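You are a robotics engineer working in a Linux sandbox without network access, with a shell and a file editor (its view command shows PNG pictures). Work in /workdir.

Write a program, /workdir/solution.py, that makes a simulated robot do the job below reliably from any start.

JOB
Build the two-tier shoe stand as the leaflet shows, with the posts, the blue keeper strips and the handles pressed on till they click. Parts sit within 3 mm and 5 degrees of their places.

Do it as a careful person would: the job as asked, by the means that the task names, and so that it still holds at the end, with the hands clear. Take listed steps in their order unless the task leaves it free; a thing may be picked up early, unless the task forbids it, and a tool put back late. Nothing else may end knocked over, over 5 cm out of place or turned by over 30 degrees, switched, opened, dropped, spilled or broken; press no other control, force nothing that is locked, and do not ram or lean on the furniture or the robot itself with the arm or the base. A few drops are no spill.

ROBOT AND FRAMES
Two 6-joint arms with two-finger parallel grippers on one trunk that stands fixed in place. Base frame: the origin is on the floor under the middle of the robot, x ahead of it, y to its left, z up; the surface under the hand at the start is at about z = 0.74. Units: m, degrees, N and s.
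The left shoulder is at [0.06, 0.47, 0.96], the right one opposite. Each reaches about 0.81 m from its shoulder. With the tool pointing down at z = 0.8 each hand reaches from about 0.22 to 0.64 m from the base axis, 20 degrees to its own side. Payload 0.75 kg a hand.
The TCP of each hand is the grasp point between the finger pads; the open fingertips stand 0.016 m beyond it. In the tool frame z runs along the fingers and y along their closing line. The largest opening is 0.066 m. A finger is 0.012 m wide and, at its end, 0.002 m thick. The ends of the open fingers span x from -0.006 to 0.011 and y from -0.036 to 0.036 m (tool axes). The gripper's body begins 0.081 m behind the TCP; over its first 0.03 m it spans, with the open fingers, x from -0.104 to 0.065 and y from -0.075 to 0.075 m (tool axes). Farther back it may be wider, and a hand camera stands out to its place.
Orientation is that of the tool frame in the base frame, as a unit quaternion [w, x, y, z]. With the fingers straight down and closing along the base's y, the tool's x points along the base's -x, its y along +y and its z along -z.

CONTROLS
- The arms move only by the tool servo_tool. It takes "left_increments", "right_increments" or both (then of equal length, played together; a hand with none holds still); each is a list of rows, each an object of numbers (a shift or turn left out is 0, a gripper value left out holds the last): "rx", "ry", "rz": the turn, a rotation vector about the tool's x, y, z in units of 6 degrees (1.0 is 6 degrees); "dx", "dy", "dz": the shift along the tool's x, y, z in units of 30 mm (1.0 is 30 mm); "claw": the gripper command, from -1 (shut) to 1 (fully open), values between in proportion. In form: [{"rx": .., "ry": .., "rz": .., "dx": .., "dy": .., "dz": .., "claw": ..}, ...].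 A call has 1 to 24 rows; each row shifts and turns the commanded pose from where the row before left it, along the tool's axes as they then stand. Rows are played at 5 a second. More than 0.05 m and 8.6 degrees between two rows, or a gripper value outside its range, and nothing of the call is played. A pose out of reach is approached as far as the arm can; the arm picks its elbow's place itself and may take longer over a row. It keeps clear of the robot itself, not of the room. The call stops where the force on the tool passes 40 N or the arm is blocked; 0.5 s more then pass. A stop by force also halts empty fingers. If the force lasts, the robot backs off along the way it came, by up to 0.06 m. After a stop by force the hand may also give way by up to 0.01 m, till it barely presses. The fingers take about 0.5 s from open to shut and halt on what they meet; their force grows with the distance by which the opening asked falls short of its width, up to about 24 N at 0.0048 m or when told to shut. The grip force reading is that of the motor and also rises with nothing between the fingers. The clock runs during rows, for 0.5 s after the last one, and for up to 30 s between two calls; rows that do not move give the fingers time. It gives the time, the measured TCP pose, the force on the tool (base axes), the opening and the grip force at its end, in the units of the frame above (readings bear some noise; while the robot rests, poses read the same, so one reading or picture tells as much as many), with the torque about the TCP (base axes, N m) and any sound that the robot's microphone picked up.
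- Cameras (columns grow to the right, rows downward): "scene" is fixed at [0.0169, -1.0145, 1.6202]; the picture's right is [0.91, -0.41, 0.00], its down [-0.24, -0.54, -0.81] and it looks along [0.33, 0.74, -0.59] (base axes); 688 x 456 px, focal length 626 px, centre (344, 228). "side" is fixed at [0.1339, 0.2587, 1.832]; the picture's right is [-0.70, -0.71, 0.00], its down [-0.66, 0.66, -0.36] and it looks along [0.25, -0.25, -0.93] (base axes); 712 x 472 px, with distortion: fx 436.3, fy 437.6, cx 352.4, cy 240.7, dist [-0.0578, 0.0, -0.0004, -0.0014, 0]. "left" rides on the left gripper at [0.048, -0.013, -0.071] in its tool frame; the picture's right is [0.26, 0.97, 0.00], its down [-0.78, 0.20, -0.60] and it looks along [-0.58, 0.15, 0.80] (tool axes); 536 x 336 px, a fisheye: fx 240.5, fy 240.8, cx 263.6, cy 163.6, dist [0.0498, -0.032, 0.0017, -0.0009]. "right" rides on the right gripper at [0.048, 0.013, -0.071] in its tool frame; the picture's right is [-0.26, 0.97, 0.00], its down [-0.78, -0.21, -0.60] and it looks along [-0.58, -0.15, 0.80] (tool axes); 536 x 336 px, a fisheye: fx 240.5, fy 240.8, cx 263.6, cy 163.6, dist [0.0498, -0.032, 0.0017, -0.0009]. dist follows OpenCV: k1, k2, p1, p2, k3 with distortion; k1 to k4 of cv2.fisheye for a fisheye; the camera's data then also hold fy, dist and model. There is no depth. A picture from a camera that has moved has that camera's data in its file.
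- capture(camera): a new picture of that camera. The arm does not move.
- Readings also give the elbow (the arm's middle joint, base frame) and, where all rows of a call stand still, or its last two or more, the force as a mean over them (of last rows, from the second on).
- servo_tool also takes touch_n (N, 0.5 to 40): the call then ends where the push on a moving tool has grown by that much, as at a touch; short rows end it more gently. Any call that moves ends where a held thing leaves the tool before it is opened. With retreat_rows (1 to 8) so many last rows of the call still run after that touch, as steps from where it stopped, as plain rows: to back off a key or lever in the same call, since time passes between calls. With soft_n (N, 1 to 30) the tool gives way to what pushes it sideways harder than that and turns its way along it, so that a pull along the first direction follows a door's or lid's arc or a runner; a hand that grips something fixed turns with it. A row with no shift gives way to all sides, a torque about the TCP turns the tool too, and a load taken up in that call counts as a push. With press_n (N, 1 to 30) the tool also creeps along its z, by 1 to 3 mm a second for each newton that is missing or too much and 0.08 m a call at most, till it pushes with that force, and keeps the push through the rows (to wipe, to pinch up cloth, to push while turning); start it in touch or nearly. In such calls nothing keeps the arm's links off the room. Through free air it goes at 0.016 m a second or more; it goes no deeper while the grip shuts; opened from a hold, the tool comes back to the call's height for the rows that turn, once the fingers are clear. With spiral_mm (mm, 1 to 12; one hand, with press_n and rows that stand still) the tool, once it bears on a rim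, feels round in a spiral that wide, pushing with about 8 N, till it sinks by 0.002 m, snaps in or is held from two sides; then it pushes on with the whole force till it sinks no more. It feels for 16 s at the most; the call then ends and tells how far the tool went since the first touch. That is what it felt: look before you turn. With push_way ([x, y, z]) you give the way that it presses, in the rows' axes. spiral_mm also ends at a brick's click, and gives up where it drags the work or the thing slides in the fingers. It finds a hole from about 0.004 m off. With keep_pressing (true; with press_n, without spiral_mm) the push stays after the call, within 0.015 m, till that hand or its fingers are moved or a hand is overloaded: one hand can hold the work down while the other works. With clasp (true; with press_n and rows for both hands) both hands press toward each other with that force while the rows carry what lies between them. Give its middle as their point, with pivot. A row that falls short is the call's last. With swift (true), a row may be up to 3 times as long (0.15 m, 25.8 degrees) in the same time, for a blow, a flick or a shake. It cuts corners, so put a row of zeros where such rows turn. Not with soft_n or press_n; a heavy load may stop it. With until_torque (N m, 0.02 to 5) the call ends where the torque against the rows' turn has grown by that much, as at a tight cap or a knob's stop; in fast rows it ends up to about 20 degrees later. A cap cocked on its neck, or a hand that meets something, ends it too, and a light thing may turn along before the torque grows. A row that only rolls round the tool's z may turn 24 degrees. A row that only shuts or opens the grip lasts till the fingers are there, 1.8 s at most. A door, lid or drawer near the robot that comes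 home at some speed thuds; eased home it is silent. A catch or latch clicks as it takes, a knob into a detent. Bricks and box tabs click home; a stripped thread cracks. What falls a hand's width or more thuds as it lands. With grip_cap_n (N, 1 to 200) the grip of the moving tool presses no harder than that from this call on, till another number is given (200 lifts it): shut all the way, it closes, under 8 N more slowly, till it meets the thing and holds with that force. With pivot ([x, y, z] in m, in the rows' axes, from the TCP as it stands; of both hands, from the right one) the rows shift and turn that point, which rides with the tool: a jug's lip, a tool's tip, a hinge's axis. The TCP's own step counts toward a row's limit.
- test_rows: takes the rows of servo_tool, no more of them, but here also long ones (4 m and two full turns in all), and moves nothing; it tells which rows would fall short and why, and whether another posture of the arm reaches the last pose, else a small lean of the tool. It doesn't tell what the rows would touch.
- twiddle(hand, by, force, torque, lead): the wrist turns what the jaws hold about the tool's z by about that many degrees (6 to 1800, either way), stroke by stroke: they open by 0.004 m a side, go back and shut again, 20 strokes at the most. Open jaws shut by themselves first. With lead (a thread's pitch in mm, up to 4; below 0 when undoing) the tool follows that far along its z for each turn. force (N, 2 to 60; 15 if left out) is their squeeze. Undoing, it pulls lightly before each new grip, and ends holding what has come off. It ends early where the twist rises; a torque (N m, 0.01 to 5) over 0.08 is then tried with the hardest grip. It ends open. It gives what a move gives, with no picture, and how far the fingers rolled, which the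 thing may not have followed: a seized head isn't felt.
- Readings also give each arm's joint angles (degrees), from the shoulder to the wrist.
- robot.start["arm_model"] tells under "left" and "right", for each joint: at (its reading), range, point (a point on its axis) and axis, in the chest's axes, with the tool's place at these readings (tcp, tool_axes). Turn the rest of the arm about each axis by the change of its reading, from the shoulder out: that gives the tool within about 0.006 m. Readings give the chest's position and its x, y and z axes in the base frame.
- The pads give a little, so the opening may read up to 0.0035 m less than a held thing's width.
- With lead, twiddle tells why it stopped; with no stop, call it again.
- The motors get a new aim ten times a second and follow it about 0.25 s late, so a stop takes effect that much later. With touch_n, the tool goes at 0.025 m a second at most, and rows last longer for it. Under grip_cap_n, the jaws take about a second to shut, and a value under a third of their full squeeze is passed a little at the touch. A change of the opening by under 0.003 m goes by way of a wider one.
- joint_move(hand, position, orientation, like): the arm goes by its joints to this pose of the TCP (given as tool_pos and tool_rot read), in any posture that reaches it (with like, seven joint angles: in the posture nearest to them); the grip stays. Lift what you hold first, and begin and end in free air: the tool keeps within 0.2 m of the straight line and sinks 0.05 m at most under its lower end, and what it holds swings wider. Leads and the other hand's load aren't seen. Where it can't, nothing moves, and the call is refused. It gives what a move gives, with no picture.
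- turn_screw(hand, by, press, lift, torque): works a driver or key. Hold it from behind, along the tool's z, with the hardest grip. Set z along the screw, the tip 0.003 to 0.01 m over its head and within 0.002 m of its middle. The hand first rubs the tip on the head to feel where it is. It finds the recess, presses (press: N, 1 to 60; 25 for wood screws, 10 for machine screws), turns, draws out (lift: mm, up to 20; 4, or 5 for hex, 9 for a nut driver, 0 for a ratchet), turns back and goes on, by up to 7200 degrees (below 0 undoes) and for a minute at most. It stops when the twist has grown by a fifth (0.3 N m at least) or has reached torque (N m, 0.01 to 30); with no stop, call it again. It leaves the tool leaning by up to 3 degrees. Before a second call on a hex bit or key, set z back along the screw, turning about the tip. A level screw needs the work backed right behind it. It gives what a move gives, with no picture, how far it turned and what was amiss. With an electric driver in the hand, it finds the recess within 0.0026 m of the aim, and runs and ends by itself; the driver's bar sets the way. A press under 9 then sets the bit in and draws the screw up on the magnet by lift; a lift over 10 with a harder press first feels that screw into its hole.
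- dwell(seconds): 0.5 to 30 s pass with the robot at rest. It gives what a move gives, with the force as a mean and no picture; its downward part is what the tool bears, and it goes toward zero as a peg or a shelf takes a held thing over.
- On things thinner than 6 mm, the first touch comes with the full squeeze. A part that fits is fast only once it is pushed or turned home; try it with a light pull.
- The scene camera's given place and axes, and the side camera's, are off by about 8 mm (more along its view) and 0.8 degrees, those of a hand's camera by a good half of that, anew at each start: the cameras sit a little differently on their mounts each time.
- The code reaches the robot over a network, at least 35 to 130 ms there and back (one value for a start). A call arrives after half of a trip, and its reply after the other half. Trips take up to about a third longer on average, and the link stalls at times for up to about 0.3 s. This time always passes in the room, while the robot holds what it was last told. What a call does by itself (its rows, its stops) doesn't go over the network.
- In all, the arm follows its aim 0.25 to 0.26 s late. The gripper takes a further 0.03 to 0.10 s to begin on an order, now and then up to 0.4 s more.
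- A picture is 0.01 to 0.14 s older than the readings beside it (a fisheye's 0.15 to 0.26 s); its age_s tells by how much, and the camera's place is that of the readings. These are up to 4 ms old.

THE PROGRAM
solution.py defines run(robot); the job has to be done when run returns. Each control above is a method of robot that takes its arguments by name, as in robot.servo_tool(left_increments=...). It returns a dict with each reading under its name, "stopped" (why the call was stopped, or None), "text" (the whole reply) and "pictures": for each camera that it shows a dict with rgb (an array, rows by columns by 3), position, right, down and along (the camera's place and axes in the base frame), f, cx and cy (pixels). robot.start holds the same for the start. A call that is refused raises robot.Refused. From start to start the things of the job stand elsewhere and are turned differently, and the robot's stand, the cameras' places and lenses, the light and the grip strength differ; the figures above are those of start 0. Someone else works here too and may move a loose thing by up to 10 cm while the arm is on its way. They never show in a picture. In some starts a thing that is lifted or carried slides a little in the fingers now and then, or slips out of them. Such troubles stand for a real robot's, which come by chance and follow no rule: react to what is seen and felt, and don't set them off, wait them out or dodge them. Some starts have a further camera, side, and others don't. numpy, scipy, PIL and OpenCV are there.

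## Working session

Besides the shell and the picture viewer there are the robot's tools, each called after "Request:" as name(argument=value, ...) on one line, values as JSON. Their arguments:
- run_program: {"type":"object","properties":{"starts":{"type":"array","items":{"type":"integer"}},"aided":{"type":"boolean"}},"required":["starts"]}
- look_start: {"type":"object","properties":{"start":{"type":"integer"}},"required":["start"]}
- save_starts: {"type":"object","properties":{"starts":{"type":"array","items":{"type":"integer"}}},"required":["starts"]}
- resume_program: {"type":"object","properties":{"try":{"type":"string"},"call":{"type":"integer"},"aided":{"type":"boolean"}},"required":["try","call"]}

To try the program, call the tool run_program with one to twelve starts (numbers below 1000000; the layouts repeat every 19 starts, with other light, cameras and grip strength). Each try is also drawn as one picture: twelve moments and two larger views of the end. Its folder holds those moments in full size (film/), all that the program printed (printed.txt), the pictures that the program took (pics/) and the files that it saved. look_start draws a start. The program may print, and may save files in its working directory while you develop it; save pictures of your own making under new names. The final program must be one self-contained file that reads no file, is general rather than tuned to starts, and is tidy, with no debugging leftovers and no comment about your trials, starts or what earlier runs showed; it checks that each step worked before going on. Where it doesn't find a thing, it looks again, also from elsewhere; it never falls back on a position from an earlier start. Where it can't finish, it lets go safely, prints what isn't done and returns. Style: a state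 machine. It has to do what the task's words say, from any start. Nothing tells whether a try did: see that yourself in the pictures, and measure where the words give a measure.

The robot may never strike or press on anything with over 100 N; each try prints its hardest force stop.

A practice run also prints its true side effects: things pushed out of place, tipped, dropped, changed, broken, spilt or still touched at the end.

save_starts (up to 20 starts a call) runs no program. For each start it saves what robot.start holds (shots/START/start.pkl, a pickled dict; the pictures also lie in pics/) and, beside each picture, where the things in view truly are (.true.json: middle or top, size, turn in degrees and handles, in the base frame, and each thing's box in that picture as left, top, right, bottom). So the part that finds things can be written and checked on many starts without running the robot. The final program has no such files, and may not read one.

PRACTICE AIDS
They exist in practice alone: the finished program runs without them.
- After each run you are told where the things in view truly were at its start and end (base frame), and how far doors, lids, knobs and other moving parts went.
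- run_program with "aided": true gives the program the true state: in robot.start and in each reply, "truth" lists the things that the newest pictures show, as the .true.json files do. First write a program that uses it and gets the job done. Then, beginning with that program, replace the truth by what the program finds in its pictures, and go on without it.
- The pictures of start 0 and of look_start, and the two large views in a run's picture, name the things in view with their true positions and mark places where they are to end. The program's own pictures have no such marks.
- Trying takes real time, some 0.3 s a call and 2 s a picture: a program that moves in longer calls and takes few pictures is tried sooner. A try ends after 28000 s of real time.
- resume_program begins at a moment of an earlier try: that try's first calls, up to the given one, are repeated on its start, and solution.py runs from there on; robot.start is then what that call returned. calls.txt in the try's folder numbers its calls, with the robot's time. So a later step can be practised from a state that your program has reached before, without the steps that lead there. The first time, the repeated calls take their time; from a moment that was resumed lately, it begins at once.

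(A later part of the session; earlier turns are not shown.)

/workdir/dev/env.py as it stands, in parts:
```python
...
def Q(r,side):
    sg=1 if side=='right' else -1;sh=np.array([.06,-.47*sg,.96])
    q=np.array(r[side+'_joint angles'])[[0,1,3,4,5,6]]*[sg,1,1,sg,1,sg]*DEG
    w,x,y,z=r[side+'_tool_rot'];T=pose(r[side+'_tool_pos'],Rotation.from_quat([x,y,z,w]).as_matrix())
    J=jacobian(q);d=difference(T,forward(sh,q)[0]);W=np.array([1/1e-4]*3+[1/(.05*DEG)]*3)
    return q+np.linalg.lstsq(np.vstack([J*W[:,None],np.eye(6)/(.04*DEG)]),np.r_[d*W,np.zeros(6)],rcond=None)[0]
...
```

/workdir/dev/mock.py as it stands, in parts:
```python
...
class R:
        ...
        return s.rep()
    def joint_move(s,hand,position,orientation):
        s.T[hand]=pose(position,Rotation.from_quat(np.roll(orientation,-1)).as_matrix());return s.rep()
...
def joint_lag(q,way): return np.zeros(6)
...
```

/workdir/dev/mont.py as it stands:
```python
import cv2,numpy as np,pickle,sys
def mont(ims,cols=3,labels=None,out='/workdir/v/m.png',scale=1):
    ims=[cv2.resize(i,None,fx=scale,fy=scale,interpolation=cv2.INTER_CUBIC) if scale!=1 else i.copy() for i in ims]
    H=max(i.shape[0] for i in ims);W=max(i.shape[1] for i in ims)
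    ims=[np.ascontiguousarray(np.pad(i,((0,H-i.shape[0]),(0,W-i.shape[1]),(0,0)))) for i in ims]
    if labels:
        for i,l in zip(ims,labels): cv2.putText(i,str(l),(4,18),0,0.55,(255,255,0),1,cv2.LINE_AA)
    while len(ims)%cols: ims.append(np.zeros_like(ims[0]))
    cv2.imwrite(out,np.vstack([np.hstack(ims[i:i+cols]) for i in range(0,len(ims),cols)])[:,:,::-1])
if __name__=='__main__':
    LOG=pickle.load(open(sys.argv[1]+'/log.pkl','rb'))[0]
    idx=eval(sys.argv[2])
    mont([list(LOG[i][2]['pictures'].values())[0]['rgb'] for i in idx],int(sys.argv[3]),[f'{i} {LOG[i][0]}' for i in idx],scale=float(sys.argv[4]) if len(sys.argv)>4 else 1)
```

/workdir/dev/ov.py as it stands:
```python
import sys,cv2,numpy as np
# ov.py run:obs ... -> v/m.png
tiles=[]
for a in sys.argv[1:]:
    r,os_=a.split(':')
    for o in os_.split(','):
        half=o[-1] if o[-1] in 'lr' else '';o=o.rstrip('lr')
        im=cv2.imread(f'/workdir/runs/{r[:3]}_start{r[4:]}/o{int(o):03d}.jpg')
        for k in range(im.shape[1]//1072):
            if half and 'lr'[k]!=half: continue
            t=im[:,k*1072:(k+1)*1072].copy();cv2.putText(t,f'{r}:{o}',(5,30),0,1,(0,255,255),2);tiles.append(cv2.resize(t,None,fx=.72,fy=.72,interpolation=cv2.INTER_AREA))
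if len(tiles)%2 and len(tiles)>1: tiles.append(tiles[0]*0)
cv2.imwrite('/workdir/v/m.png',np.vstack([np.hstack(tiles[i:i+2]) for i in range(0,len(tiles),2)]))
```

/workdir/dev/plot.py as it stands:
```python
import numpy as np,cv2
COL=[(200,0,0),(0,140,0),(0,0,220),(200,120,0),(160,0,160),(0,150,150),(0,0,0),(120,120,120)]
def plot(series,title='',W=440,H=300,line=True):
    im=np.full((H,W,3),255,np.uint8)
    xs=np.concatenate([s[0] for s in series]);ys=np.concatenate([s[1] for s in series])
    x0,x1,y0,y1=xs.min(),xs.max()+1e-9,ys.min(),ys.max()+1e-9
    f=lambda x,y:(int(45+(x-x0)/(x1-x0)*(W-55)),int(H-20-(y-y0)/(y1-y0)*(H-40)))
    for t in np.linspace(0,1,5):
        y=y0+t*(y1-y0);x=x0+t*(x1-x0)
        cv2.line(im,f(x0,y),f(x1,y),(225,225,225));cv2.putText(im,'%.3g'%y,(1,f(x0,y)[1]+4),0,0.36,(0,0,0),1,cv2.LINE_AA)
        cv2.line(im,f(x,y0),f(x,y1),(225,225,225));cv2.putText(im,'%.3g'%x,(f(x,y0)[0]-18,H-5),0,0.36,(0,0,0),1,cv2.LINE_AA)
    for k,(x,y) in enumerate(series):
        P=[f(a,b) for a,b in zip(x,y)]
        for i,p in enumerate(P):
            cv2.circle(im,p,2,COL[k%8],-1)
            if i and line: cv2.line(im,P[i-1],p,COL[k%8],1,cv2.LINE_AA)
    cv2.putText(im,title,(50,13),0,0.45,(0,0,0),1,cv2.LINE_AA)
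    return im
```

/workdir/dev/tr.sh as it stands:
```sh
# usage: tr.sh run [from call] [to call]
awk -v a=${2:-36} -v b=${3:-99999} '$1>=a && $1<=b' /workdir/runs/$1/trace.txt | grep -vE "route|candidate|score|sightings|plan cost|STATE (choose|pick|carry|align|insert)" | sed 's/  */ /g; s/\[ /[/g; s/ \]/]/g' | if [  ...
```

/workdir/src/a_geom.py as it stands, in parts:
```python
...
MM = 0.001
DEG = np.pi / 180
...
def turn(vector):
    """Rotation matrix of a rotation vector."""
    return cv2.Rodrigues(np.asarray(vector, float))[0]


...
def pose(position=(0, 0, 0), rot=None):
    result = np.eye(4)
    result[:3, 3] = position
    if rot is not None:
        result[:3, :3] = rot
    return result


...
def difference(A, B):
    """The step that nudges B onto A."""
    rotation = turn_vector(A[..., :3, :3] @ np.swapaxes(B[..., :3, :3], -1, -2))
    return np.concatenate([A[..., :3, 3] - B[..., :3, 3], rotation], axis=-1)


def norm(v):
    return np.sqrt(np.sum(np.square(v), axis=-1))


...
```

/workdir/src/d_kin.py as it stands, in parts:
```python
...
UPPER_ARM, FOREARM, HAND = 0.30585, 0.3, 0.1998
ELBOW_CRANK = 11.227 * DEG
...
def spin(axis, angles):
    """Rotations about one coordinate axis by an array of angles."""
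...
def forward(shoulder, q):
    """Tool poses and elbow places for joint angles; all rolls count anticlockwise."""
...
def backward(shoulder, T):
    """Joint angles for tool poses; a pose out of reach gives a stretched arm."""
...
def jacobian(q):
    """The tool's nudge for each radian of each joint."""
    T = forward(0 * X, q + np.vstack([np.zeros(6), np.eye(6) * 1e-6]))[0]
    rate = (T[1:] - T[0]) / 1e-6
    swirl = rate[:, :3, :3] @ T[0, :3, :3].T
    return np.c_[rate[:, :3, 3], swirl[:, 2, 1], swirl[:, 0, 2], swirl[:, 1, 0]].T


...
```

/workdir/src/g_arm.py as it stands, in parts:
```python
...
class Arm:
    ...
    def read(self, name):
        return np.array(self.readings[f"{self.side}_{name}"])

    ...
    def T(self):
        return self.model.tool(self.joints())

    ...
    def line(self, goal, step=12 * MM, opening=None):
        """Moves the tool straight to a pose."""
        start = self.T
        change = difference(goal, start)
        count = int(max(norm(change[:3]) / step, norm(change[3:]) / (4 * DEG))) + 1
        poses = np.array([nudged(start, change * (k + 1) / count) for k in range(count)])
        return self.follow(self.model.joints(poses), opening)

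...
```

View /workdir/v/m.png

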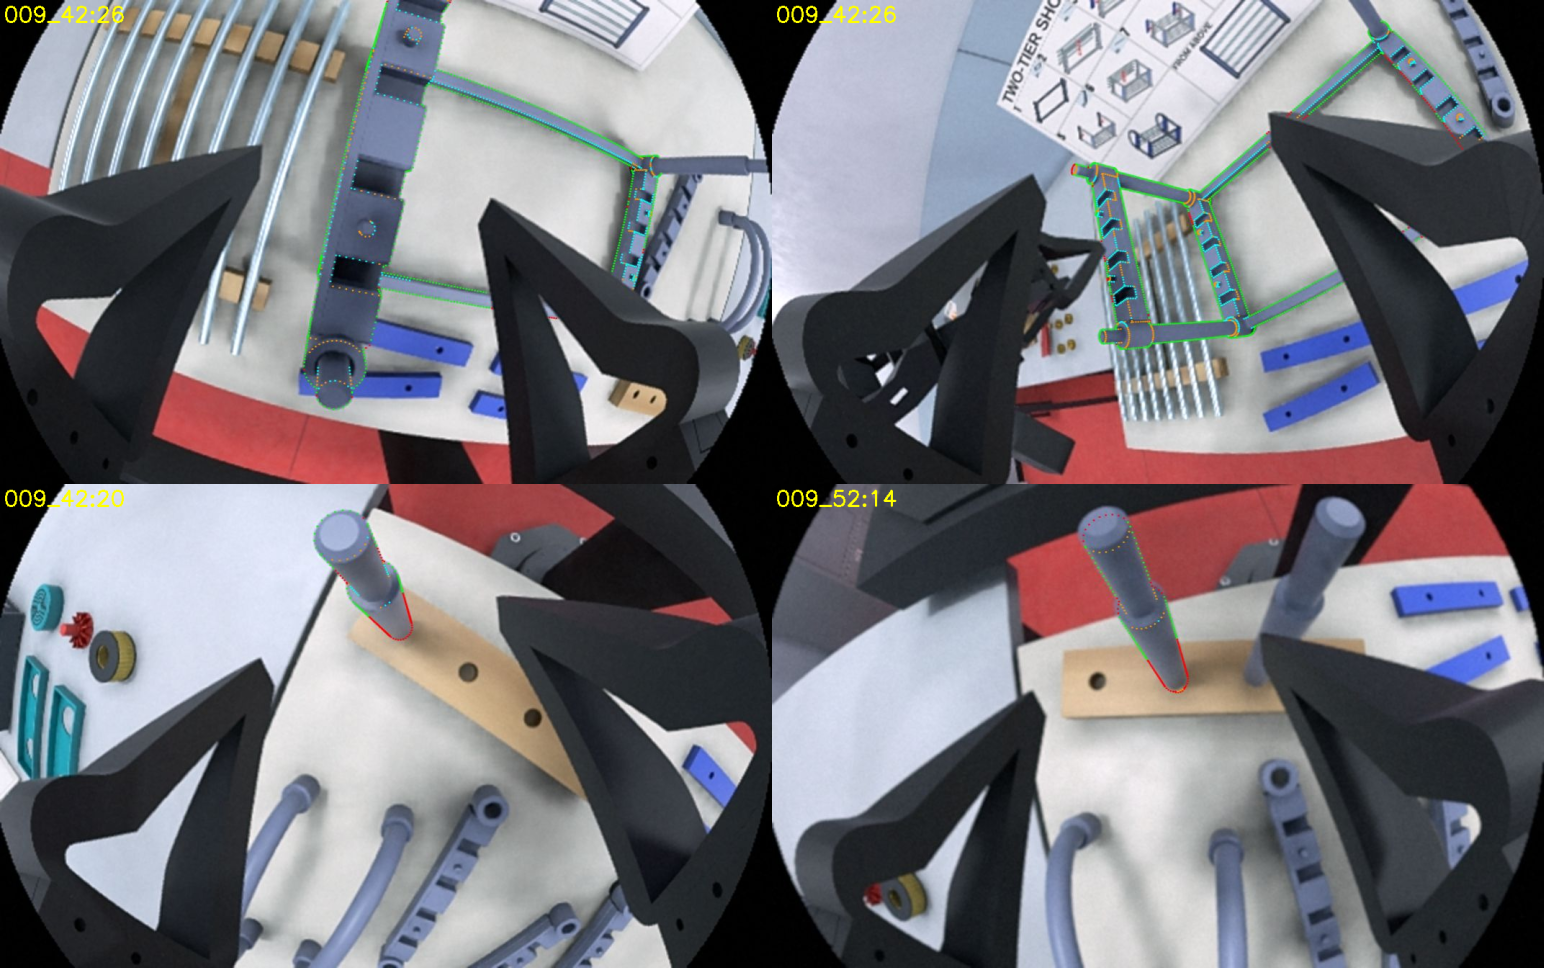

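```bash
cd /workdir; cat > dev/logs.py <<'E'
def moves(path):
    """per arm: list of dict(call, aims (rows+1,6), q0, q, F, M, text)"""
    log,notes=pickle.load(open(path+'/log.pkl','rb'));out={'left':[],'right':[]};cmd={};last=log[0][2]
    st={n[0]:n[1] for n in notes if isinstance(n[0],int)};state='survey'
    for sd in out: cmd[sd]=pose(last[sd+'_tool_pos'],Rotation.from_quat(np.roll(last[sd+'_tool_rot'],-1)).as_matrix())
    for i,(name,kw,r,t) in enumerate(log):
        state=st.get(i,state)
        if 'time_s' not in r or i==0: continue
        for sd,sg in (('left',1),('right',-1)):
            sh=np.array([.06,.47*sg,.96]);P=[cmd[sd]]
            if name=='joint_move' and kw['hand']==sd: P.append(pose(kw['position'],Rotation.from_quat(np.roll(kw['orientation'],-1)).as_matrix()))
            for row in kw.get(sd+'_increments',[]):
                P.append(P[-1]@pose(np.array([row.get('d'+c,0) for c in 'xyz'])*.03,turn(np.array([row.get('r'+c,0) for c in 'xyz'])*6*DEG)))
            if len(P)==1: continue
            cmd[sd]=P[-1];odd=bool(r['stopped'] or 'press_n' in kw)
            if odd: cmd[sd]=pose(r[sd+'_tool_pos'],Rotation.from_quat(np.roll(r[sd+'_tool_rot'],-1)).as_matrix())
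            out[sd].append(dict(call=i,name=name,state=state,aims=backward(sh,np.array(P)),q0=Q(last,sd),q=Q(r,sd),F=np.array(r[sd+'_contact_force']),M=np.array(r[sd+'_moment']),text=r['text'],odd=odd,dt=r['time_s']-last['time_s'],width=r[sd+'_grip_width']))
        last=r
    return out
E
cat > /tmp/lag.py <<'E'
exec(open('/workdir/dev/env.py').read());exec(open('/workdir/dev/logs.py').read())
D=[]
for st in (40,45,42,52,46,47):
    for sd,ms in moves(f'/workdir/runs/009_start{st}').items():
        ok=True
        for m in ms:
            if m['odd']: ok=False
            if m['name']=='joint_move': ok=True
            if ok: m['st']=st;m['sd']=sd;D.append(m)
pickle.dump(D,open('/tmp/D.pkl','wb'))
lag=np.array([m['q']-m['aims'][-1] for m in D])/DEG
tau=np.array([jacobian(m['q']).T@np.r_[m['F'],m['M']] for m in D])
tauF=np.array([jacobian(m['q']).T@np.r_[m['F'],0*X] for m in D])
dq=np.array([m['q']-m['q0'] for m in D])/DEG
rw=np.array([norm((forward(0*X,m['q'])[0]@(0,0,-HAND,1))[:2]) for m in D]);re=rw-np.array([norm(forward(0*X,m['q'])[1][:2])*np.sign(m['q'][1]+ELBOW_CRANK) for m in D])
free=np.array([m['state'] in('align','pick','release','carry') for m in D]);ins=np.array([m['state']=='insert' for m in D])
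def sc(x,y,c,xl,yl,t):
    im=np.full((330,480,3),255,np.uint8)
    f=lambda a,b:(int((a-xl[0])/(xl[1]-xl[0])*479),int((yl[1]-b)/(yl[1]-yl[0])*329))
    for v in np.arange(-5,6,.5): cv2.line(im,f(xl[0],v),f(xl[1],v),(120,120,120) if v==0 else (225,225,225))
    for a,b,cc in zip(x,y,c): cv2.circle(im,f(a,b),2,(255,0,0) if cc>0 else (0,0,255),-1)
    cv2.putText(im,f'{t} x{xl} y{yl}',(3,14),0,.45,(0,0,0));return im
ims=[]
for j,x,yl in ((1,rw,(-1,4)),(2,re,(-1,2)),(4,rw,(-1,1))):
    k=free&(abs(dq[:,j])>.5)&(abs(dq[:,j])<25);ims.append(sc(x[k],lag[k,j],dq[k,j],(0.15,.62) if j!=2 else (.1,.32),yl,f'lag{j} vs lever'))
for j,xl in ((1,(-22,10)),(2,(-10,10)),(4,(-4,4))): ims.append(sc(tauF[ins,j],lag[ins,j],dq[ins,j],xl,(-3,3),f'lag{j} vs JtF'))
mont(ims)
E
export OMP_NUM_THREADS=1 OPENBLAS_NUM_THREADS=1; python3 /tmp/lag.py
```

```text
(no output)
```

View /workdir/v/m.png

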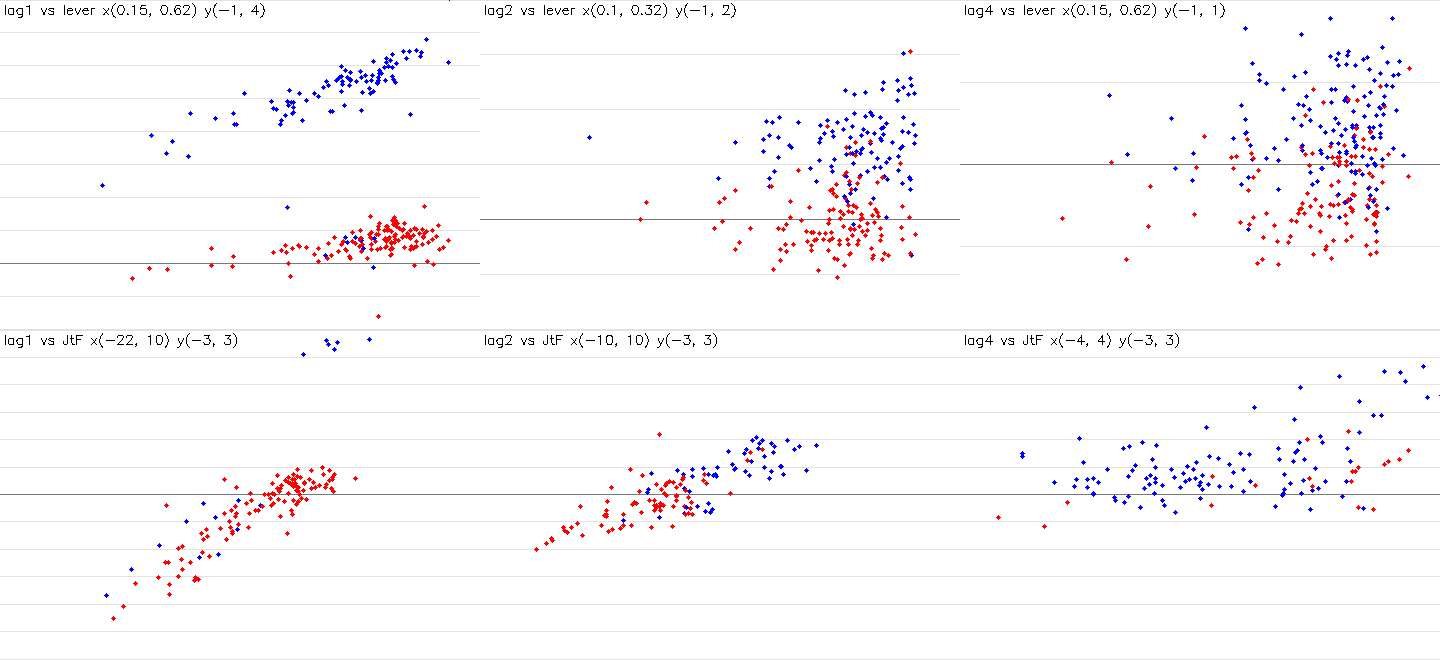

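```bash
cd /workdir; cat > /tmp/lag2.py <<'E'
exec(open('/workdir/dev/env.py').read())
D=pickle.load(open('/tmp/D.pkl','rb'))
n=0
for m in D:
    if m['st'] in (45,46) and m['state']=='align' and m['call']>240:
        a=m['aims'];P=forward(0*X,a)[0];d=difference(P[-1],P[0]);dm=difference(forward(0*X,m['q'])[0],forward(0*X,m['q0'])[0]);h=spin(2,m['q'][0]).T
        print(m['st'],m['call'],len(a)-1,'%.1fs'%m['dt'],'daim',np.round((a[-1]-a[0])/DEG,2)[[0,1,2,4]],'dq',np.round((m['q']-m['q0'])/DEG,2)[[0,1,2,4]],'lag',np.round((m['q']-a[-1])/DEG,2)[[0,1,2,4]],'cmd',np.round(h@d[:3]/MM,1),np.round(h@d[3:]/DEG,1)[1],'q',np.round(m['q']/DEG)[[1,2,3,4]])
E
export OMP_NUM_THREADS=1 OPENBLAS_NUM_THREADS=1; python3 /tmp/lag2.py | sed 's/  */ /g; s/\[ /[/g; s/ \]/]/g'
```

```text
45 301 2 1.3s daim [-0.43 2.29 1.12 -3.14] dq [-0.09 2.09 0.57 -3.12] lag [0.16 0.29 0.01 0.13] cmd [-1.4 -1.3 -25.9] 0.3 q [43. 74. -1. 64.]
45 302 2 1.0s daim [-0.02 -0.07 -0.05 0.03] dq [-0.03 0.15 -0.03 -0.02] lag [0.15 0.51 0.03 0.07] cmd [0.4 -1.3 0.9] -0.1 q [43. 74. -1. 64.]
45 303 2 0.9s daim [0. -2.46 -0.03 0.05] dq [-0.01 -0.47 0.1 -0.] lag [0.14 2.5 0.16 0.02] cmd [6.3 1.2 22.1] -2.4 q [43. 74. -1. 64.]
45 304 2 1.0s daim [0.01 2.45 -0.75 0.06] dq [-0.03 0.09 -0.01 -0.14] lag [0.1 0.15 0.9 -0.18] cmd [-2.1 -1.3 -18.4] 1.8 q [43. 74. -1. 64.]
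45 305 2 1.0s daim [0.24 0.12 -0.1 0.43] dq [0.03 0.14 -0.04 0.04] lag [-0.1 0.16 0.96 -0.58] cmd [-1.2 3.2 -0.6] 0.4 q [43. 74. -1. 64.]
45 250 2 1.4s daim [-0. 1.66 2.12 -3.27] dq [-0.01 1.64 1.18 -2.54] lag [-0.04 0.52 -0.36 0.71] cmd [-3. 0.7 -27.3] 0.2 q [57. 54. -30. 50.]
45 251 2 1.0s daim [-0.28 -2.87 0.26 -0.46] dq [-0.13 -0.29 0.76 -1.01] lag [0.11 3.1 0.14 0.17] cmd [7.1 -3.3 31.4] -3.2 q [57. 55. -31. 49.]
45 252 2 1.1s daim [0.24 -0.02 -1.03 0.65] dq [0.05 -0.23 -0.47 0.48] lag [-0.08 2.89 0.71 0.] cmd [2.7 3.1 5.6] -0.2 q [56. 54. -31. 49.]
45 253 2 1.0s daim [-0.01 2.77 0.01 -0.02] dq [-0.03 0.11 0.03 -0.09] lag [-0.09 0.23 0.73 -0.07] cmd [-6.6 0.1 -31.3] 2.8 q [57. 54. -30. 49.]
45 254 2 1.0s daim [0.01 0.08 -0.02 0.06] dq [0.05 0.18 -0.01 0.01] lag [-0.06 0.34 0.73 -0.12] cmd [-0. -1.4 -0.] -0.1 q [57. 54. -31. 49.]
45 257 2 1.3s daim [-0.01 0.08 -0.36 0.46] dq [0.01 0.01 0.01 0.01] lag [-0.04 0.27 1.11 -0.57] cmd [-0.3 1.1 0.] 0.4 q [57. 54. -30. 49.]
45 258 2 1.0s daim [-0.01 0.07 -0.37 0.45] dq [-0. 0.28 -0.7 1.01] lag [-0.03 0.48 0.78 -0.01] cmd [0.1 -0.8 1.2] 0.1 q [57. 54. -30. 50.]
45 259 2 0.9s daim [-0.01 -0.16 0.86 -0.66] dq [0. -0.01 0.39 -0.62] lag [-0.02 0.63 0.31 0.03] cmd [-1.3 -0.7 -2.2] -0.2 q [57. 54. -30. 50.]
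45 260 2 1.0s daim [-0.01 -0.15 -0.75 0.37] dq [0.01 0.06 -0.39 0.41] lag [0. 0.84 0.67 0.07] cmd [2.7 -0.5 6.] -0.6 q [57. 54. -31. 50.]
45 263 2 1.3s daim [0.01 -0.14 0.06 -0.33] dq [0.01 -0. -0.01 -0.12] lag [0.01 0.98 0.59 0.27] cmd [0.9 1.4 0.9] -0.2 q [57. 53. -30. 50.]
45 264 2 1.0s daim [-0. -0.14 0.71 0.03] dq [-0.03 0.01 0.02 -0.17] lag [-0.02 1.12 -0.1 0.07] cmd [-2.9 -1. -2.5] 0.5 q [57. 54. -31. 50.]
45 265 2 1.0s daim [0.03 -0.14 0.05 0.43] dq [0.02 0. 0.06 0.26] lag [-0.03 1.26 -0.1 -0.09] cmd [-1.5 1.2 0.1] 0.5 q [57. 54. -30. 50.]
45 266 2 1.0s daim [0.01 -0.14 0.01 -0.05] dq [-0. -0.01 0.16 0.01] lag [-0.04 1.4 0.06 -0.03] cmd [0.5 0.2 1.6] -0.1 q [57. 54. -30. 50.]
45 269 2 1.2s daim [0.01 -2.8 0.02 -0.4] dq [0.09 -1. 0.34 -0.24] lag [0.04 3.2 0.38 0.12] cmd [7.8 -0.8 32.6] -3.4 q [56. 54. -31. 50.]
45 270 2 1.0s daim [-0.27 3.25 -0.91 0.06] dq [-0.14 0.41 -0.48 0.01] lag [0.17 0.36 0.81 0.07] cmd [-4.1 -1.9 -31.5] 2.5 q [56. 54. -30. 50.]
45 271 2 1.0s daim [0.26 0.31 0.77 0.05] dq [-0.01 0.22 0.19 -0.04] lag [-0.1 0.28 0.23 -0.02] cmd [-4. 1.8 -7.8] 1.0 q [57. 54. -30. 50.]
45 272 2 1.0s daim [0.06 0.12 -0.03 0.34] dq [0.02 0.34 0.09 0.37] lag [-0.15 0.5 0.34 0.01] cmd [-1.2 0.2 -1.4] 0.5 q [57. 54. -30. 50.]
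46 287 2 1.3s daim [-0.52 2.38 -0.18 -1.74] dq [-0.29 2.35 -0.21 -1.23] lag [0.12 0.31 0.71 0.14] cmd [1.1 -1.7 -21.4] 0.5 q [48. 66. 1. 68.]
46 290 2 1.2s daim [-0.02 0.02 0.05 -0.18] dq [-0. 0.09 -0.06 -0.25] lag [0.13 0.38 0.6 0.07] cmd [0.3 0.7 -0.4] -0.1 q [48. 66. 1. 68.]
46 291 2 1.0s daim [-0.02 -0.05 0.74 0.03] dq [-0.02 0. 0.11 -0.18] lag [0.13 0.44 -0.03 -0.14] cmd [-4. 0.7 -3.] 0.7 q [48. 66. 2. 68.]
46 292 2 0.9s daim [-0. -0.06 0.01 0.44] dq [-0.06 0.02 0.05 0.16] lag [0.07 0.52 0.01 -0.42] cmd [-1.5 -1.3 0.5] 0.4 q [48. 66. 2. 68.]
46 295 2 1.3s daim [0.02 -2.62 -0.06 0.2] dq [-0.02 -0.09 0.05 0.47] lag [0.03 3.04 0.12 -0.15] cmd [6.3 -0.9 24.7] -2.5 q [48. 66. 2. 69.]
46 296 2 1.0s daim [0.25 -0.13 -0.74 -0.46] dq [0.2 -0.07 -0.48 -0.03] lag [-0.03 3.1 0.39 0.28] cmd [5.8 3.5 5.] -1.3 q [48. 65. 2. 69.]
46 297 2 0.9s daim [-0.33 -0.07 0.94 -0.18] dq [-0.15 -0.28 0.61 -0.5] lag [0.16 2.9 0.05 -0.04] cmd [-4.2 -3.2 -4.] 0.7 q [47. 66. 2. 68.]
46 243 2 1.3s daim [-0.18 1.75 2.08 -3.59] dq [-0.22 1.57 1.33 -2.97] lag [0.06 0.36 -0.09 0.38] cmd [-3.4 1.1 -26.2] 0.2 q [46. 69. 0. 65.]
46 244 2 0.9s daim [0.27 -0.14 0.04 -0.2] dq [0.01 0.15 -0.01 -0.01] lag [-0.2 0.65 -0.14 0.56] cmd [0.8 1.5 1.1] -0.3 q [46. 69. 0. 65.]
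46 245 2 1.0s daim [0.06 -2.63 0.05 -0.18] dq [0.13 -0.38 0.03 -0.37] lag [-0.13 2.9 -0.15 0.38] cmd [7.1 0.5 24.4] -2.8 q [46. 69. 0. 64.]
46 246 2 1.0s daim [-0.27 0.06 0.02 0.39] dq [0. -0.01 0. 0.09] lag [0.14 2.83 -0.16 0.08] cmd [-1.6 -1.1 -0.7] 0.5 q [46. 69. 0. 65.]
46 247 2 0.9s daim [-0.06 0.07 0.01 0.05] dq [-0.01 -0.04 0.12 -0.] lag [0.19 2.72 -0.06 0.03] cmd [-0.4 -0.6 -0.7] 0.1 q [46. 69. 0. 65.]
46 250 2 1.2s daim [-0.07 0.01 0.04 0.01] dq [-0.17 -0.06 0.05 -0.05] lag [0.09 2.65 -0.05 -0.04] cmd [-0.3 -0.5 -0.3] 0.1 q [46. 69. 1. 65.]
46 251 2 1.0s daim [0.28 0.06 -0. 0.05] dq [-0.01 -0.01 0.03 0.07] lag [-0.2 2.58 -0.02 -0.02] cmd [-0.3 1.2 -0.6] 0.1 q [46. 69. 0. 65.]
46 252 2 0.9s daim [0.08 0.07 -0.03 -0.01] dq [0.08 -0.04 0.06 -0.02] lag [-0.2 2.48 0.06 -0.03] cmd [-0. 0.9 -0.5] 0.0 q [46. 69. 0. 65.]
46 253 2 1.0s daim [0.01 0.1 -0.72 0.01] dq [0.12 -0.08 -0.04 0.01] lag [-0.09 2.29 0.74 -0.03] cmd [3.6 0.3 2.7] -0.6 q [46. 69. 0. 65.]
46 256 2 1.2s daim [-0.32 0.09 0.06 -0.37] dq [-0.12 0. -0.12 -0.41] lag [0.11 2.2 0.56 -0.07] cmd [0.8 -1.8 -1.1] -0.2 q [46. 69. 0. 64.]
46 257 2 1.0s daim [-0.01 0.09 0.8 0.49] dq [-0.02 -0. 0.27 0.21] lag [0.1 2.11 0.03 -0.35] cmd [-6.3 -1.4 -5.] 1.4 q [46. 69. 0. 64.]
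46 258 2 1.0s daim [0. 0.1 -0.71 0.06] dq [-0.03 -0.01 -0.08 0.3] lag [0.06 2. 0.67 -0.1] cmd [3.5 1.1 2.7] -0.6 q [46. 69. 0. 65.]
46 259 2 0.9s daim [0.24 0.11 -0.01 -0.46] dq [0.02 -0.01 -0.3 0.11] lag [-0.16 1.88 0.38 0.46] cmd [1.4 2.6 -0.9] -0.4 q [46. 69. 1. 65.]
46 262 2 1.3s daim [0.04 2.53 0.8 -0.22] dq [0.08 0.41 0.7 -0.91] lag [-0.12 -0.24 0.27 -0.23] cmd [-10.4 -0.8 -27.6] 3.1 q [46. 69. 0. 64.]
46 263 2 0.9s daim [-0.24 -0.17 -1.08 0.81] dq [-0.06 0.22 -0.5 0.68] lag [0.06 0.15 0.85 -0.36] cmd [3.8 -1.1 6.7] -0.4 q [46. 69. 0. 65.]
46 264 2 1.0s daim [0.02 -2.71 -0.01 -0.02] dq [0.01 -0.04 -0.02 0.02] lag [0.05 2.82 0.84 -0.32] cmd [7.1 0. 25.5] -2.7 q [46. 69. 0. 65.]
46 265 2 0.9s daim [0.01 -0.32 0.01 -0.04] dq [-0.01 -0.03 -0.57 0.67] lag [0.04 3.11 0.27 0.39] cmd [0.8 -0. 3.] -0.4 q [46. 68. 0. 65.]
```

```bash
cd /workdir; cat > /tmp/lag3.py <<'E'
exec(open('/workdir/dev/env.py').read())
D=pickle.load(open('/tmp/D.pkl','rb'))
rows=[]
for i,m in enumerate(D):
    a=m['aims'];dz=(forward(0*X,m['q'])[0]-forward(0*X,m['q0'])[0])[2,3]
    if m['name']=='servo_tool' and m['state'] in('align','pick','hand_over') and -.07<dz<-.012 and len(a)<8:
        dq=m['q']-m['q0'];way=np.sign(a[-1]-a[-2]);res=m['q']-a[-1]-joint_lag(m['q'],way)
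        e=jacobian(m['q'])@res;h=spin(2,m['q'][0]).T
        rows.append(np.r_[h@e[:3]/MM,h@e[3:]/DEG,res/DEG,dq/DEG,len(a),m['st'],m['sd']=='left'])
R=np.array(rows);print(len(R));print('mean',R[:,:12].mean(0));print('std',R[:,:12].std(0))
for nm,k in (('elbow+',R[:,14]>.3),('elbow-',R[:,14]<-.3),('elbow0',abs(R[:,14])<=.3),('short',R[:,18]<4),('long',R[:,18]>=4)): print(nm,k.sum(),R[k,:12].mean(0).round(2),R[k,:6].std(0).round(2))
for st in np.unique(R[:,19]):
    for sd in (0,1):
        k=(R[:,19]==st)&(R[:,20]==sd)
        if k.sum()>3: print(st,sd,k.sum(),R[k,:6].mean(0).round(2),R[k,:6].std(0).round(2))
E
export OMP_NUM_THREADS=1 OPENBLAS_NUM_THREADS=1; python3 /tmp/lag3.py; for s in 45 46 47; do grep -E " (start|in8) \[" runs/009_start$s/trace.txt | head -8 | cut -c1-75; done
```

```text
62
mean [-0.556 -0.014 -0.991  0.02   0.197  0.036 -0.01   0.065 -0.018  0.008  0.144 -0.047]
std [1.164 0.884 1.856 0.149 0.329 0.159 0.102 0.202 0.244 0.225 0.26  0.267]
elbow+ 43 [-0.39 -0.03 -0.59  0.    0.15  0.03 -0.01  0.05 -0.05 -0.02  0.15 -0.02] [1.24 0.98 1.66 0.12 0.32 0.17]
elbow- 9 [-0.78  0.23 -1.35  0.07  0.2   0.1  -0.01  0.01  0.12  0.07  0.1  -0.11] [0.82 0.52 2.07 0.22 0.26 0.14]
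elbow0 10 [-1.09 -0.16 -2.39  0.06  0.39 -0.01 -0.03  0.2  -0.01  0.08  0.15 -0.1 ] [0.87 0.65 1.7  0.16 0.33 0.11]
short 29 [-1.08  0.03 -2.    0.02  0.37  0.02  0.    0.17 -0.03 -0.01  0.2  -0.01] [0.69 1.05 1.6  0.15 0.25 0.17]
long 33 [-0.09 -0.06 -0.11  0.02  0.04  0.05 -0.02 -0.03 -0.01  0.02  0.09 -0.08] [1.29 0.71 1.6  0.15 0.31 0.15]
40.0 1 10 [-0.82 -0.12 -1.6   0.1   0.36  0.07] [0.92 1.07 1.75 0.12 0.27 0.1 ]
42.0 1 8 [-0.97 -0.14 -1.23 -0.14  0.2  -0.08] [0.71 0.97 2.36 0.16 0.27 0.21]
45.0 1 10 [ 0.15  0.35 -0.67  0.04  0.11 -0.01] [2.   1.07 1.86 0.12 0.42 0.18]
46.0 1 10 [-0.49  0.23 -0.92  0.01  0.13  0.06] [0.78 0.61 1.25 0.07 0.26 0.06]
47.0 1 10 [-0.76 -0.27 -0.98 -0.    0.21  0.08] [0.88 0.66 2.16 0.09 0.3  0.16]
52.0 0 5 [-0.12 -0.16  0.37 -0.04  0.02  0.04] [1.06 0.61 1.36 0.05 0.37 0.11]
  84  136 start [-0.   0.1 15.2  0.1 -0.3 -0. ] F [13.  -8.5 -4.6] lag [ 0.
  85  138 in8 [-0.4  0.2  1.6  0.  -0.2  0. ] F [-7.3  6.7  4.7] lag [ 0.08
 135  196 start [-1.   0.6 13.3  0.4  0.3 -0.1] F [-12.    8.3   0.8] lag [
 136  197 in8 [-0.4  0.7  2.7  0.3  0.3 -0. ] F [-4.1  4.3  6.6] lag [ 0.16
 176  236 start [-0.5  0.2 15.4  0.  -0.   0. ] F [ 6.3 -4.8 -1.9] lag [ 0.
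 177  238 in8 [-0.2 -0.5  2.1 -0.3 -0.   0.1] F [ 3.8 -2.8  2.4] lag [ 0.15
 224  293 start [-0.3  0.5 14.6  0.1  0.2  0.4] F [-10.5   9.3   1.9] lag [
 225  294 in8 [-0.4  0.6  2.1  0.1  0.1 -0.1] F [-0.1  0.6  4.9] lag [ 0.17
  89  137 start [ 0.2  0.6 14.6 -0.   0.1  0.2] F [-0.3  0.6 -5.5] lag [-0.
  90  138 in8 [-0.3  0.2  2.4 -0.2  0.2  0.2] F [-7.   6.7  2.5] lag [-0.08
 136  189 start [ 1.1  1.  13.2  0.6 -0.2 -0.1] F [-10.   11.7   2.4] lag [
 137  190 in8 [ 0.   1.3  2.   0.2 -0.1 -0.2] F [-1.1  1.2  3.1] lag [-0.07
 179  231 start [-0.1  0.6 14.5 -0.1  0.2  0.1] F [-0.7  0.5 -6.2] lag [-0.
 180  233 in8 [ 0.7  0.4  2.  -0.2  0.2  0.1] F [-6.5  7.8  2.7] lag [ 0.04
 214  269 start [ 0.1 -0.2 14.4  0.   0.1 -0. ] F [-4.2  7.5  2.2] lag [ 0.
 215  271 in8 [-0.   0.7  1.4  0.2  0.   0. ] F [ 2.6 -2.   2.2] lag [ 0.14
  86  142 start [ 1.5 -0.5 17.3 -0.1 -0.4 -0.2] F [ 1.3 -0.4 -1.2] lag [ 0.
  87  143 in8 [-0.3  0.5  3.  -0.1 -0.1  0.1] F [ 4.  -1.   5.4] lag [ 0.15
 120  190 start [-0.  -0.5 12.4  0.   0.1 -0.1] F [-4.   2.8  0.2] lag [-0.
 121  192 in8 [ 0.4  0.4  2.5  0.   0.1 -0.1] F [-5.1  2.5  1.7] lag [-0.05
 164  239 start [ 0.  -0.3 15.  -0.3 -0.   0.2] F [ 1.5 -1.1 -5. ] lag [-0.
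 165  241 in8 [ 0.1 -0.1  1.7 -0.2  0.3  0.1] F [-7.4  3.8  2.7] lag [-0.02
 202  282 start [ 0.5  0.3 14.4  0.1 -0.  -0. ] F [-7.7  6.1  2.9] lag [ 0.
 203  284 in8 [-0.4  0.2  2.9  0.2  0.1  0.1] F [0.1 0.3 4. ] lag [ 0.08  0
```

```bash
cd /workdir; cat > /tmp/lag4.py <<'E'
exec(open('/workdir/dev/env.py').read())
D=[m for m in pickle.load(open('/tmp/D.pkl','rb')) if m['state']=='insert' and m['F'][2]>14]
lag=np.array([m['q']-m['aims'][-1] for m in D])/DEG
tau=np.array([jacobian(m['q']).T@np.r_[m['F'],m['M']] for m in D])
for j in range(6):
    A=np.c_[tau[:,j],np.ones(len(D))];c=np.linalg.lstsq(A,lag[:,j],rcond=None)[0];print(j,c,np.corrcoef(tau[:,j],lag[:,j])[0,1].round(2),tau[:,j].std().round(2))
E
export OMP_NUM_THREADS=1 OPENBLAS_NUM_THREADS=1; python3 /tmp/lag4.py;  sh dev/tr.sh 009_start42 134 143 200 | cut -c9-; sh dev/tr.sh 009_start52 163 999 200 | grep -v " obs " | cut -c9-;  sh dev/tr.sh 009_start47 210 999 200| grep -v " obs " | cut -c9-
```

```text
0 [0.199 0.037] 0.69 0.68
1 [0.145 0.168] 0.66 2.16
2 [0.167 0.309] 0.9 2.3
3 [ 0.462 -0.07 ] 0.89 0.68
4 [0.251 0.704] 0.81 2.35
5 [3.688 0.032] 0.86 0.13
 start [-0.7 -0.2 22.9 0.1 -0.2 -0.] F [-1.7 1.8 -5.1] lag [0.01 3.1 0.71 0.58 0.2 -0.28] []
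 in8 [-0.2 -0.5 8.5 0.2 -0.1 -0.] F [4.9 -3.5 2.4] lag [0.03 0.36 -0.05 0.57 0.02 -0.38] []
 seat [0.2 0. 0.7 -0.1 -0.3 -0.1] F [-0.8 0.8 4.] lag [-0.11 0.04 0.25 0.23 -0.28 -0.1] []
 press [0.3 0.1 -0.3 -0.1 -0.2 -0.] F [-1.6 1.5 8.1] lag [-0.09 -0.14 -0.02 0.06 0.24 0.01] ['heard: snap']
 press [0.9 0.1 -0.4 -0.2 -0.3 -0.1] F [-0.9 0.7 9.] lag [-0.05 -0.38 -0.23 -0.07 0.48 0.2] []
 press [2. -0.2 -0.3 -0.5 -0.6 -0.1] F [-7.3 5.6 10.4] lag [-0.01 -0.57 -0.48 -0.15 0.56 0.28] []
 press [3.2 -0.4 -0.3 -0.8 -0.9 -0.] F [-1.2 0.7 12.] lag [0.05 -0.8 -0.63 -0.2 0.51 0.35] []
 press [4.5 -1.3 -0.3 -1.1 -1.4 -0.] F [-1.9 2.4 14.6] lag [0.06 -0.96 -0.81 -0.13 0.27 0.32] []
 press [5.3 -1.6 -0.4 -1.3 -1.7 -0.1] F [1.8 -0.2 15.3] lag [0.09 -1.22 -0.9 -0.22 0.27 0.44] []
 STATE recover
 SLOT right side bar
 stages r(0,14 l15v) r(0,14 l15v)
 width 0.023 [0.4 0.5 -1.2 0.7 -1.5 -3.6]
 pegs [[0.6, 1.0, 67.7], [0.6, 1.8, 70.1]]
 pegs [[-0.5, -1.2, 48.4], [-0.5, -1.3, 47.5]]
 pegs [[-0.6, 0.1, 46.7], [-0.6, -0.2, 48.1]]
 start [-0.4 0. 47.4 -0.2 0.4 0.1] F [-3.1 -2.4 -4.8] lag [0.09 2.7 0.28 -0.05 0.44 0.05] ['stops so far: 1, the hardest at 44 N']
 in8 [1. -0.4 42.1 0.2 -0.2 0.2] F [11. 9.4 3.1] lag [-0. 2.55 -0.62 0.31 0.69 -0.56] ['stops so far: 1, the hardest at 44 N']
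 pegs [[1.1, -0.5, 42.6], [1.1, -0.7, 41.8]]
 pegs [[-0.3, -0.2, 46.3], [-0.2, -0.7, 45.2]]
 pegs [[-0.0, -0.1, 46.5], [-0.1, 0.6, 47.9]]
 start [0.1 0.3 47.2 -0. 0.4 -0.2] F [5.3 4.1 -2.4] lag [0.15 2.87 -0.02 -0.13 0.22 0.04] ['stops so far: 1, the hardest at 44 N']
 in8 [0.2 0. 39.4 0.1 0.1 0.] F [11.8 9.5 0.3] lag [0.07 2.8 -0.56 0.35 0.73 -0.36] ['stops so far: 1, the hardest at 44 N']
 seat [-0. -0.3 0. 0.1 0.2 0.2] F [2.5 1.9 2.8] lag [-0. 0.21 -0.11 0.49 0.28 -0.55] ['stops so far: 1, the hardest at 44 N']
 press [0.7 0.1 -2. 0.3 -0.1 0.] F [1.1 1.3 6.] lag [0.01 0.05 -0.16 0.44 0.15 -0.37] ['stops so far: 1, the hardest at 44 N']
 pegs [[1.2, -0.3, -1.3], [1.2, -0.3, -3.1]]
 STATE release
 pegs [[0.0, -0.2, -0.5], [0.1, 0.6, -8.6]]
 STATE recover
 STATE finish
 pegs [[-0.2, -1.1, 0.4], [0.2, -1.2, 0.2]]
 SLOT lower right keeper strip
 stages l(39,11 l45^) l(39,11 l45^)
 width 0.0229 [1.2 -0.1 0.3 0.6 -8.7 -1.]
 pegs [[-0.6, 1.8, 28.1], [-0.6, 1.7, 27.7]]
 pegs [[-0.0, -0.1, 10.7], [0.0, 0.1, 10.7]]
 start [-0. -0.2 10.7 -0.1 -0. 0.2] F [-3.6 4.5 3.5] lag [0.04 0.23 0.61 0.03 -0.25 -0.08] []
 spiral [1.6 -1.4 -0.6 -0.2 -1.2 0.4] F [-7.7 11.1 1.6] lag [-0.15 1.95 -0.02 2.4 -1.04 -2.53] ['the left tool went since the first touch: [0.002, -0.002, -0.0011]', 'heard: snap', 'stopped in
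 pegs [[0.0, 0.3, -0.0], [0.0, 0.5, -0.5]]
 STATE release
 pegs [[0.0, 0.4, -0.1], [0.0, 0.5, -0.4]]
 SLOT lower left keeper strip
 stages l(0,12 l0v) l(0,12 l0^)
 width 0 [1.7 -5.8 8.7 -15.7 -14.2 -1.5]
 STATE recover
 STATE finish
```

```bash
cd /workdir; tail -8 runs/009_start47/trace.txt; ls runs/009_start47/film | tail -4; python3 dev/ov.py 009_47:$(grep " obs " runs/009_start47/trace.txt | tail -1 | awk '{print $4}') 009_46:$(grep -B2 "STATE recover" runs/009_start46/trace.txt | grep obs | head -1 | awk '{print $4}'); grep -B2 "STATE recover" runs/009_start4[567]/trace.txt | grep -B1 pegs | cut -c15-260 | head -12; python3 - <<'E'
import cv2,glob
m=cv2.imread('/workdir/v/m.png');f=cv2.imread(sorted(glob.glob('/workdir/runs/009_start47/film/*'))[-1]);h,w=m.shape[0]//2,m.shape[1]//2
m[h:,w:]=cv2.resize(f,(w,h));cv2.imwrite('/workdir/v/m.png',m)
E
```

```text
 244  348 stages l(0,12 l0v) l(0,12 l0^)
 244  348 STATE pick
 244  348 route 173 3
 248  360 obs 31 strip 111:1.00 | strip 0.1 -0.6 0.0 -0.2 0.0 -0.1 | view -0.0 0.1 -0.0 0.0 0.0 0.0
 253  367 width 0 [  1.7  -5.8   8.7 -15.7 -14.2  -1.5]
 253  367 STATE recover
 253  367 STATE choose
 253  367 STATE finish
08_222s.png
09_275s.png
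10_325s.png
11_367s.png
45/trace.txt- 234  301 obs 28 frame 278:0.89,518:0.86 rod 109:0.76,161:0.77 | frame -0.0 -0.1 0.0 0.0 0.0 -0.1 | rod -0.4 -0.2 -1.0 0.4 0.0 0.0 | view 0.1 0.1 -0.8 -0.0 0.1 0.0 | view -0.1 -0.1 0.1 -0.1 -0.1 -0.0
45/trace.txt- 234  301 pegs [[0.1, -0.3, -0.2], [0.6, -0.3, -3.0]]

46/trace.txt-  99  144 obs 7 frame 255:0.94,308:0.84 rod 92:0.67,159:0.78 | frame -0.2 0.1 0.0 -0.0 0.0 -0.1 | rod 0.7 -0.2 -0.8 0.3 0.0 -0.1 | view -0.0 0.0 -1.3 0.1 -0.0 -0.1 | view 0.1 -0.1 0.1 0.2 -0.0 0.1
46/trace.txt-  99  144 pegs [[0.7, -0.7, 0.9], [3.2, -0.6, -5.3]]

46/trace.txt- 189  239 obs 21 frame 178:0.74,354:0.84 rod 124:0.87,163:0.81 | frame 0.2 -0.1 0.0 0.0 0.0 -0.1 | rod -0.6 0.1 -0.4 0.7 0.0 0.1 | view 0.3 -0.4 -0.8 -0.0 0.1 0.0 | view -0.4 0.4 0.0 0.0 -0.1 0.0
46/trace.txt- 189  239 pegs [[-0.1, 0.3, -0.7], [0.8, 0.3, -3.0]]

46/trace.txt- 273  349 obs 34 frame 111:0.76,181:0.92 strip 66:0.47,63:0.54 | frame 0.0 -0.3 0.0 -0.0 -0.0 0.0 | strip -1.2 4.6 -1.5 0.1 -0.4 0.2 | view -0.4 0.1 -0.0 0.0 0.1 0.0 | view 0.4 -0.0 -0.9 0.0 0.0 -0.0
46/trace.txt- 273  349 pegs [[7.4, 10.3, 5.7], [7.4, 11.2, 5.0]]
```

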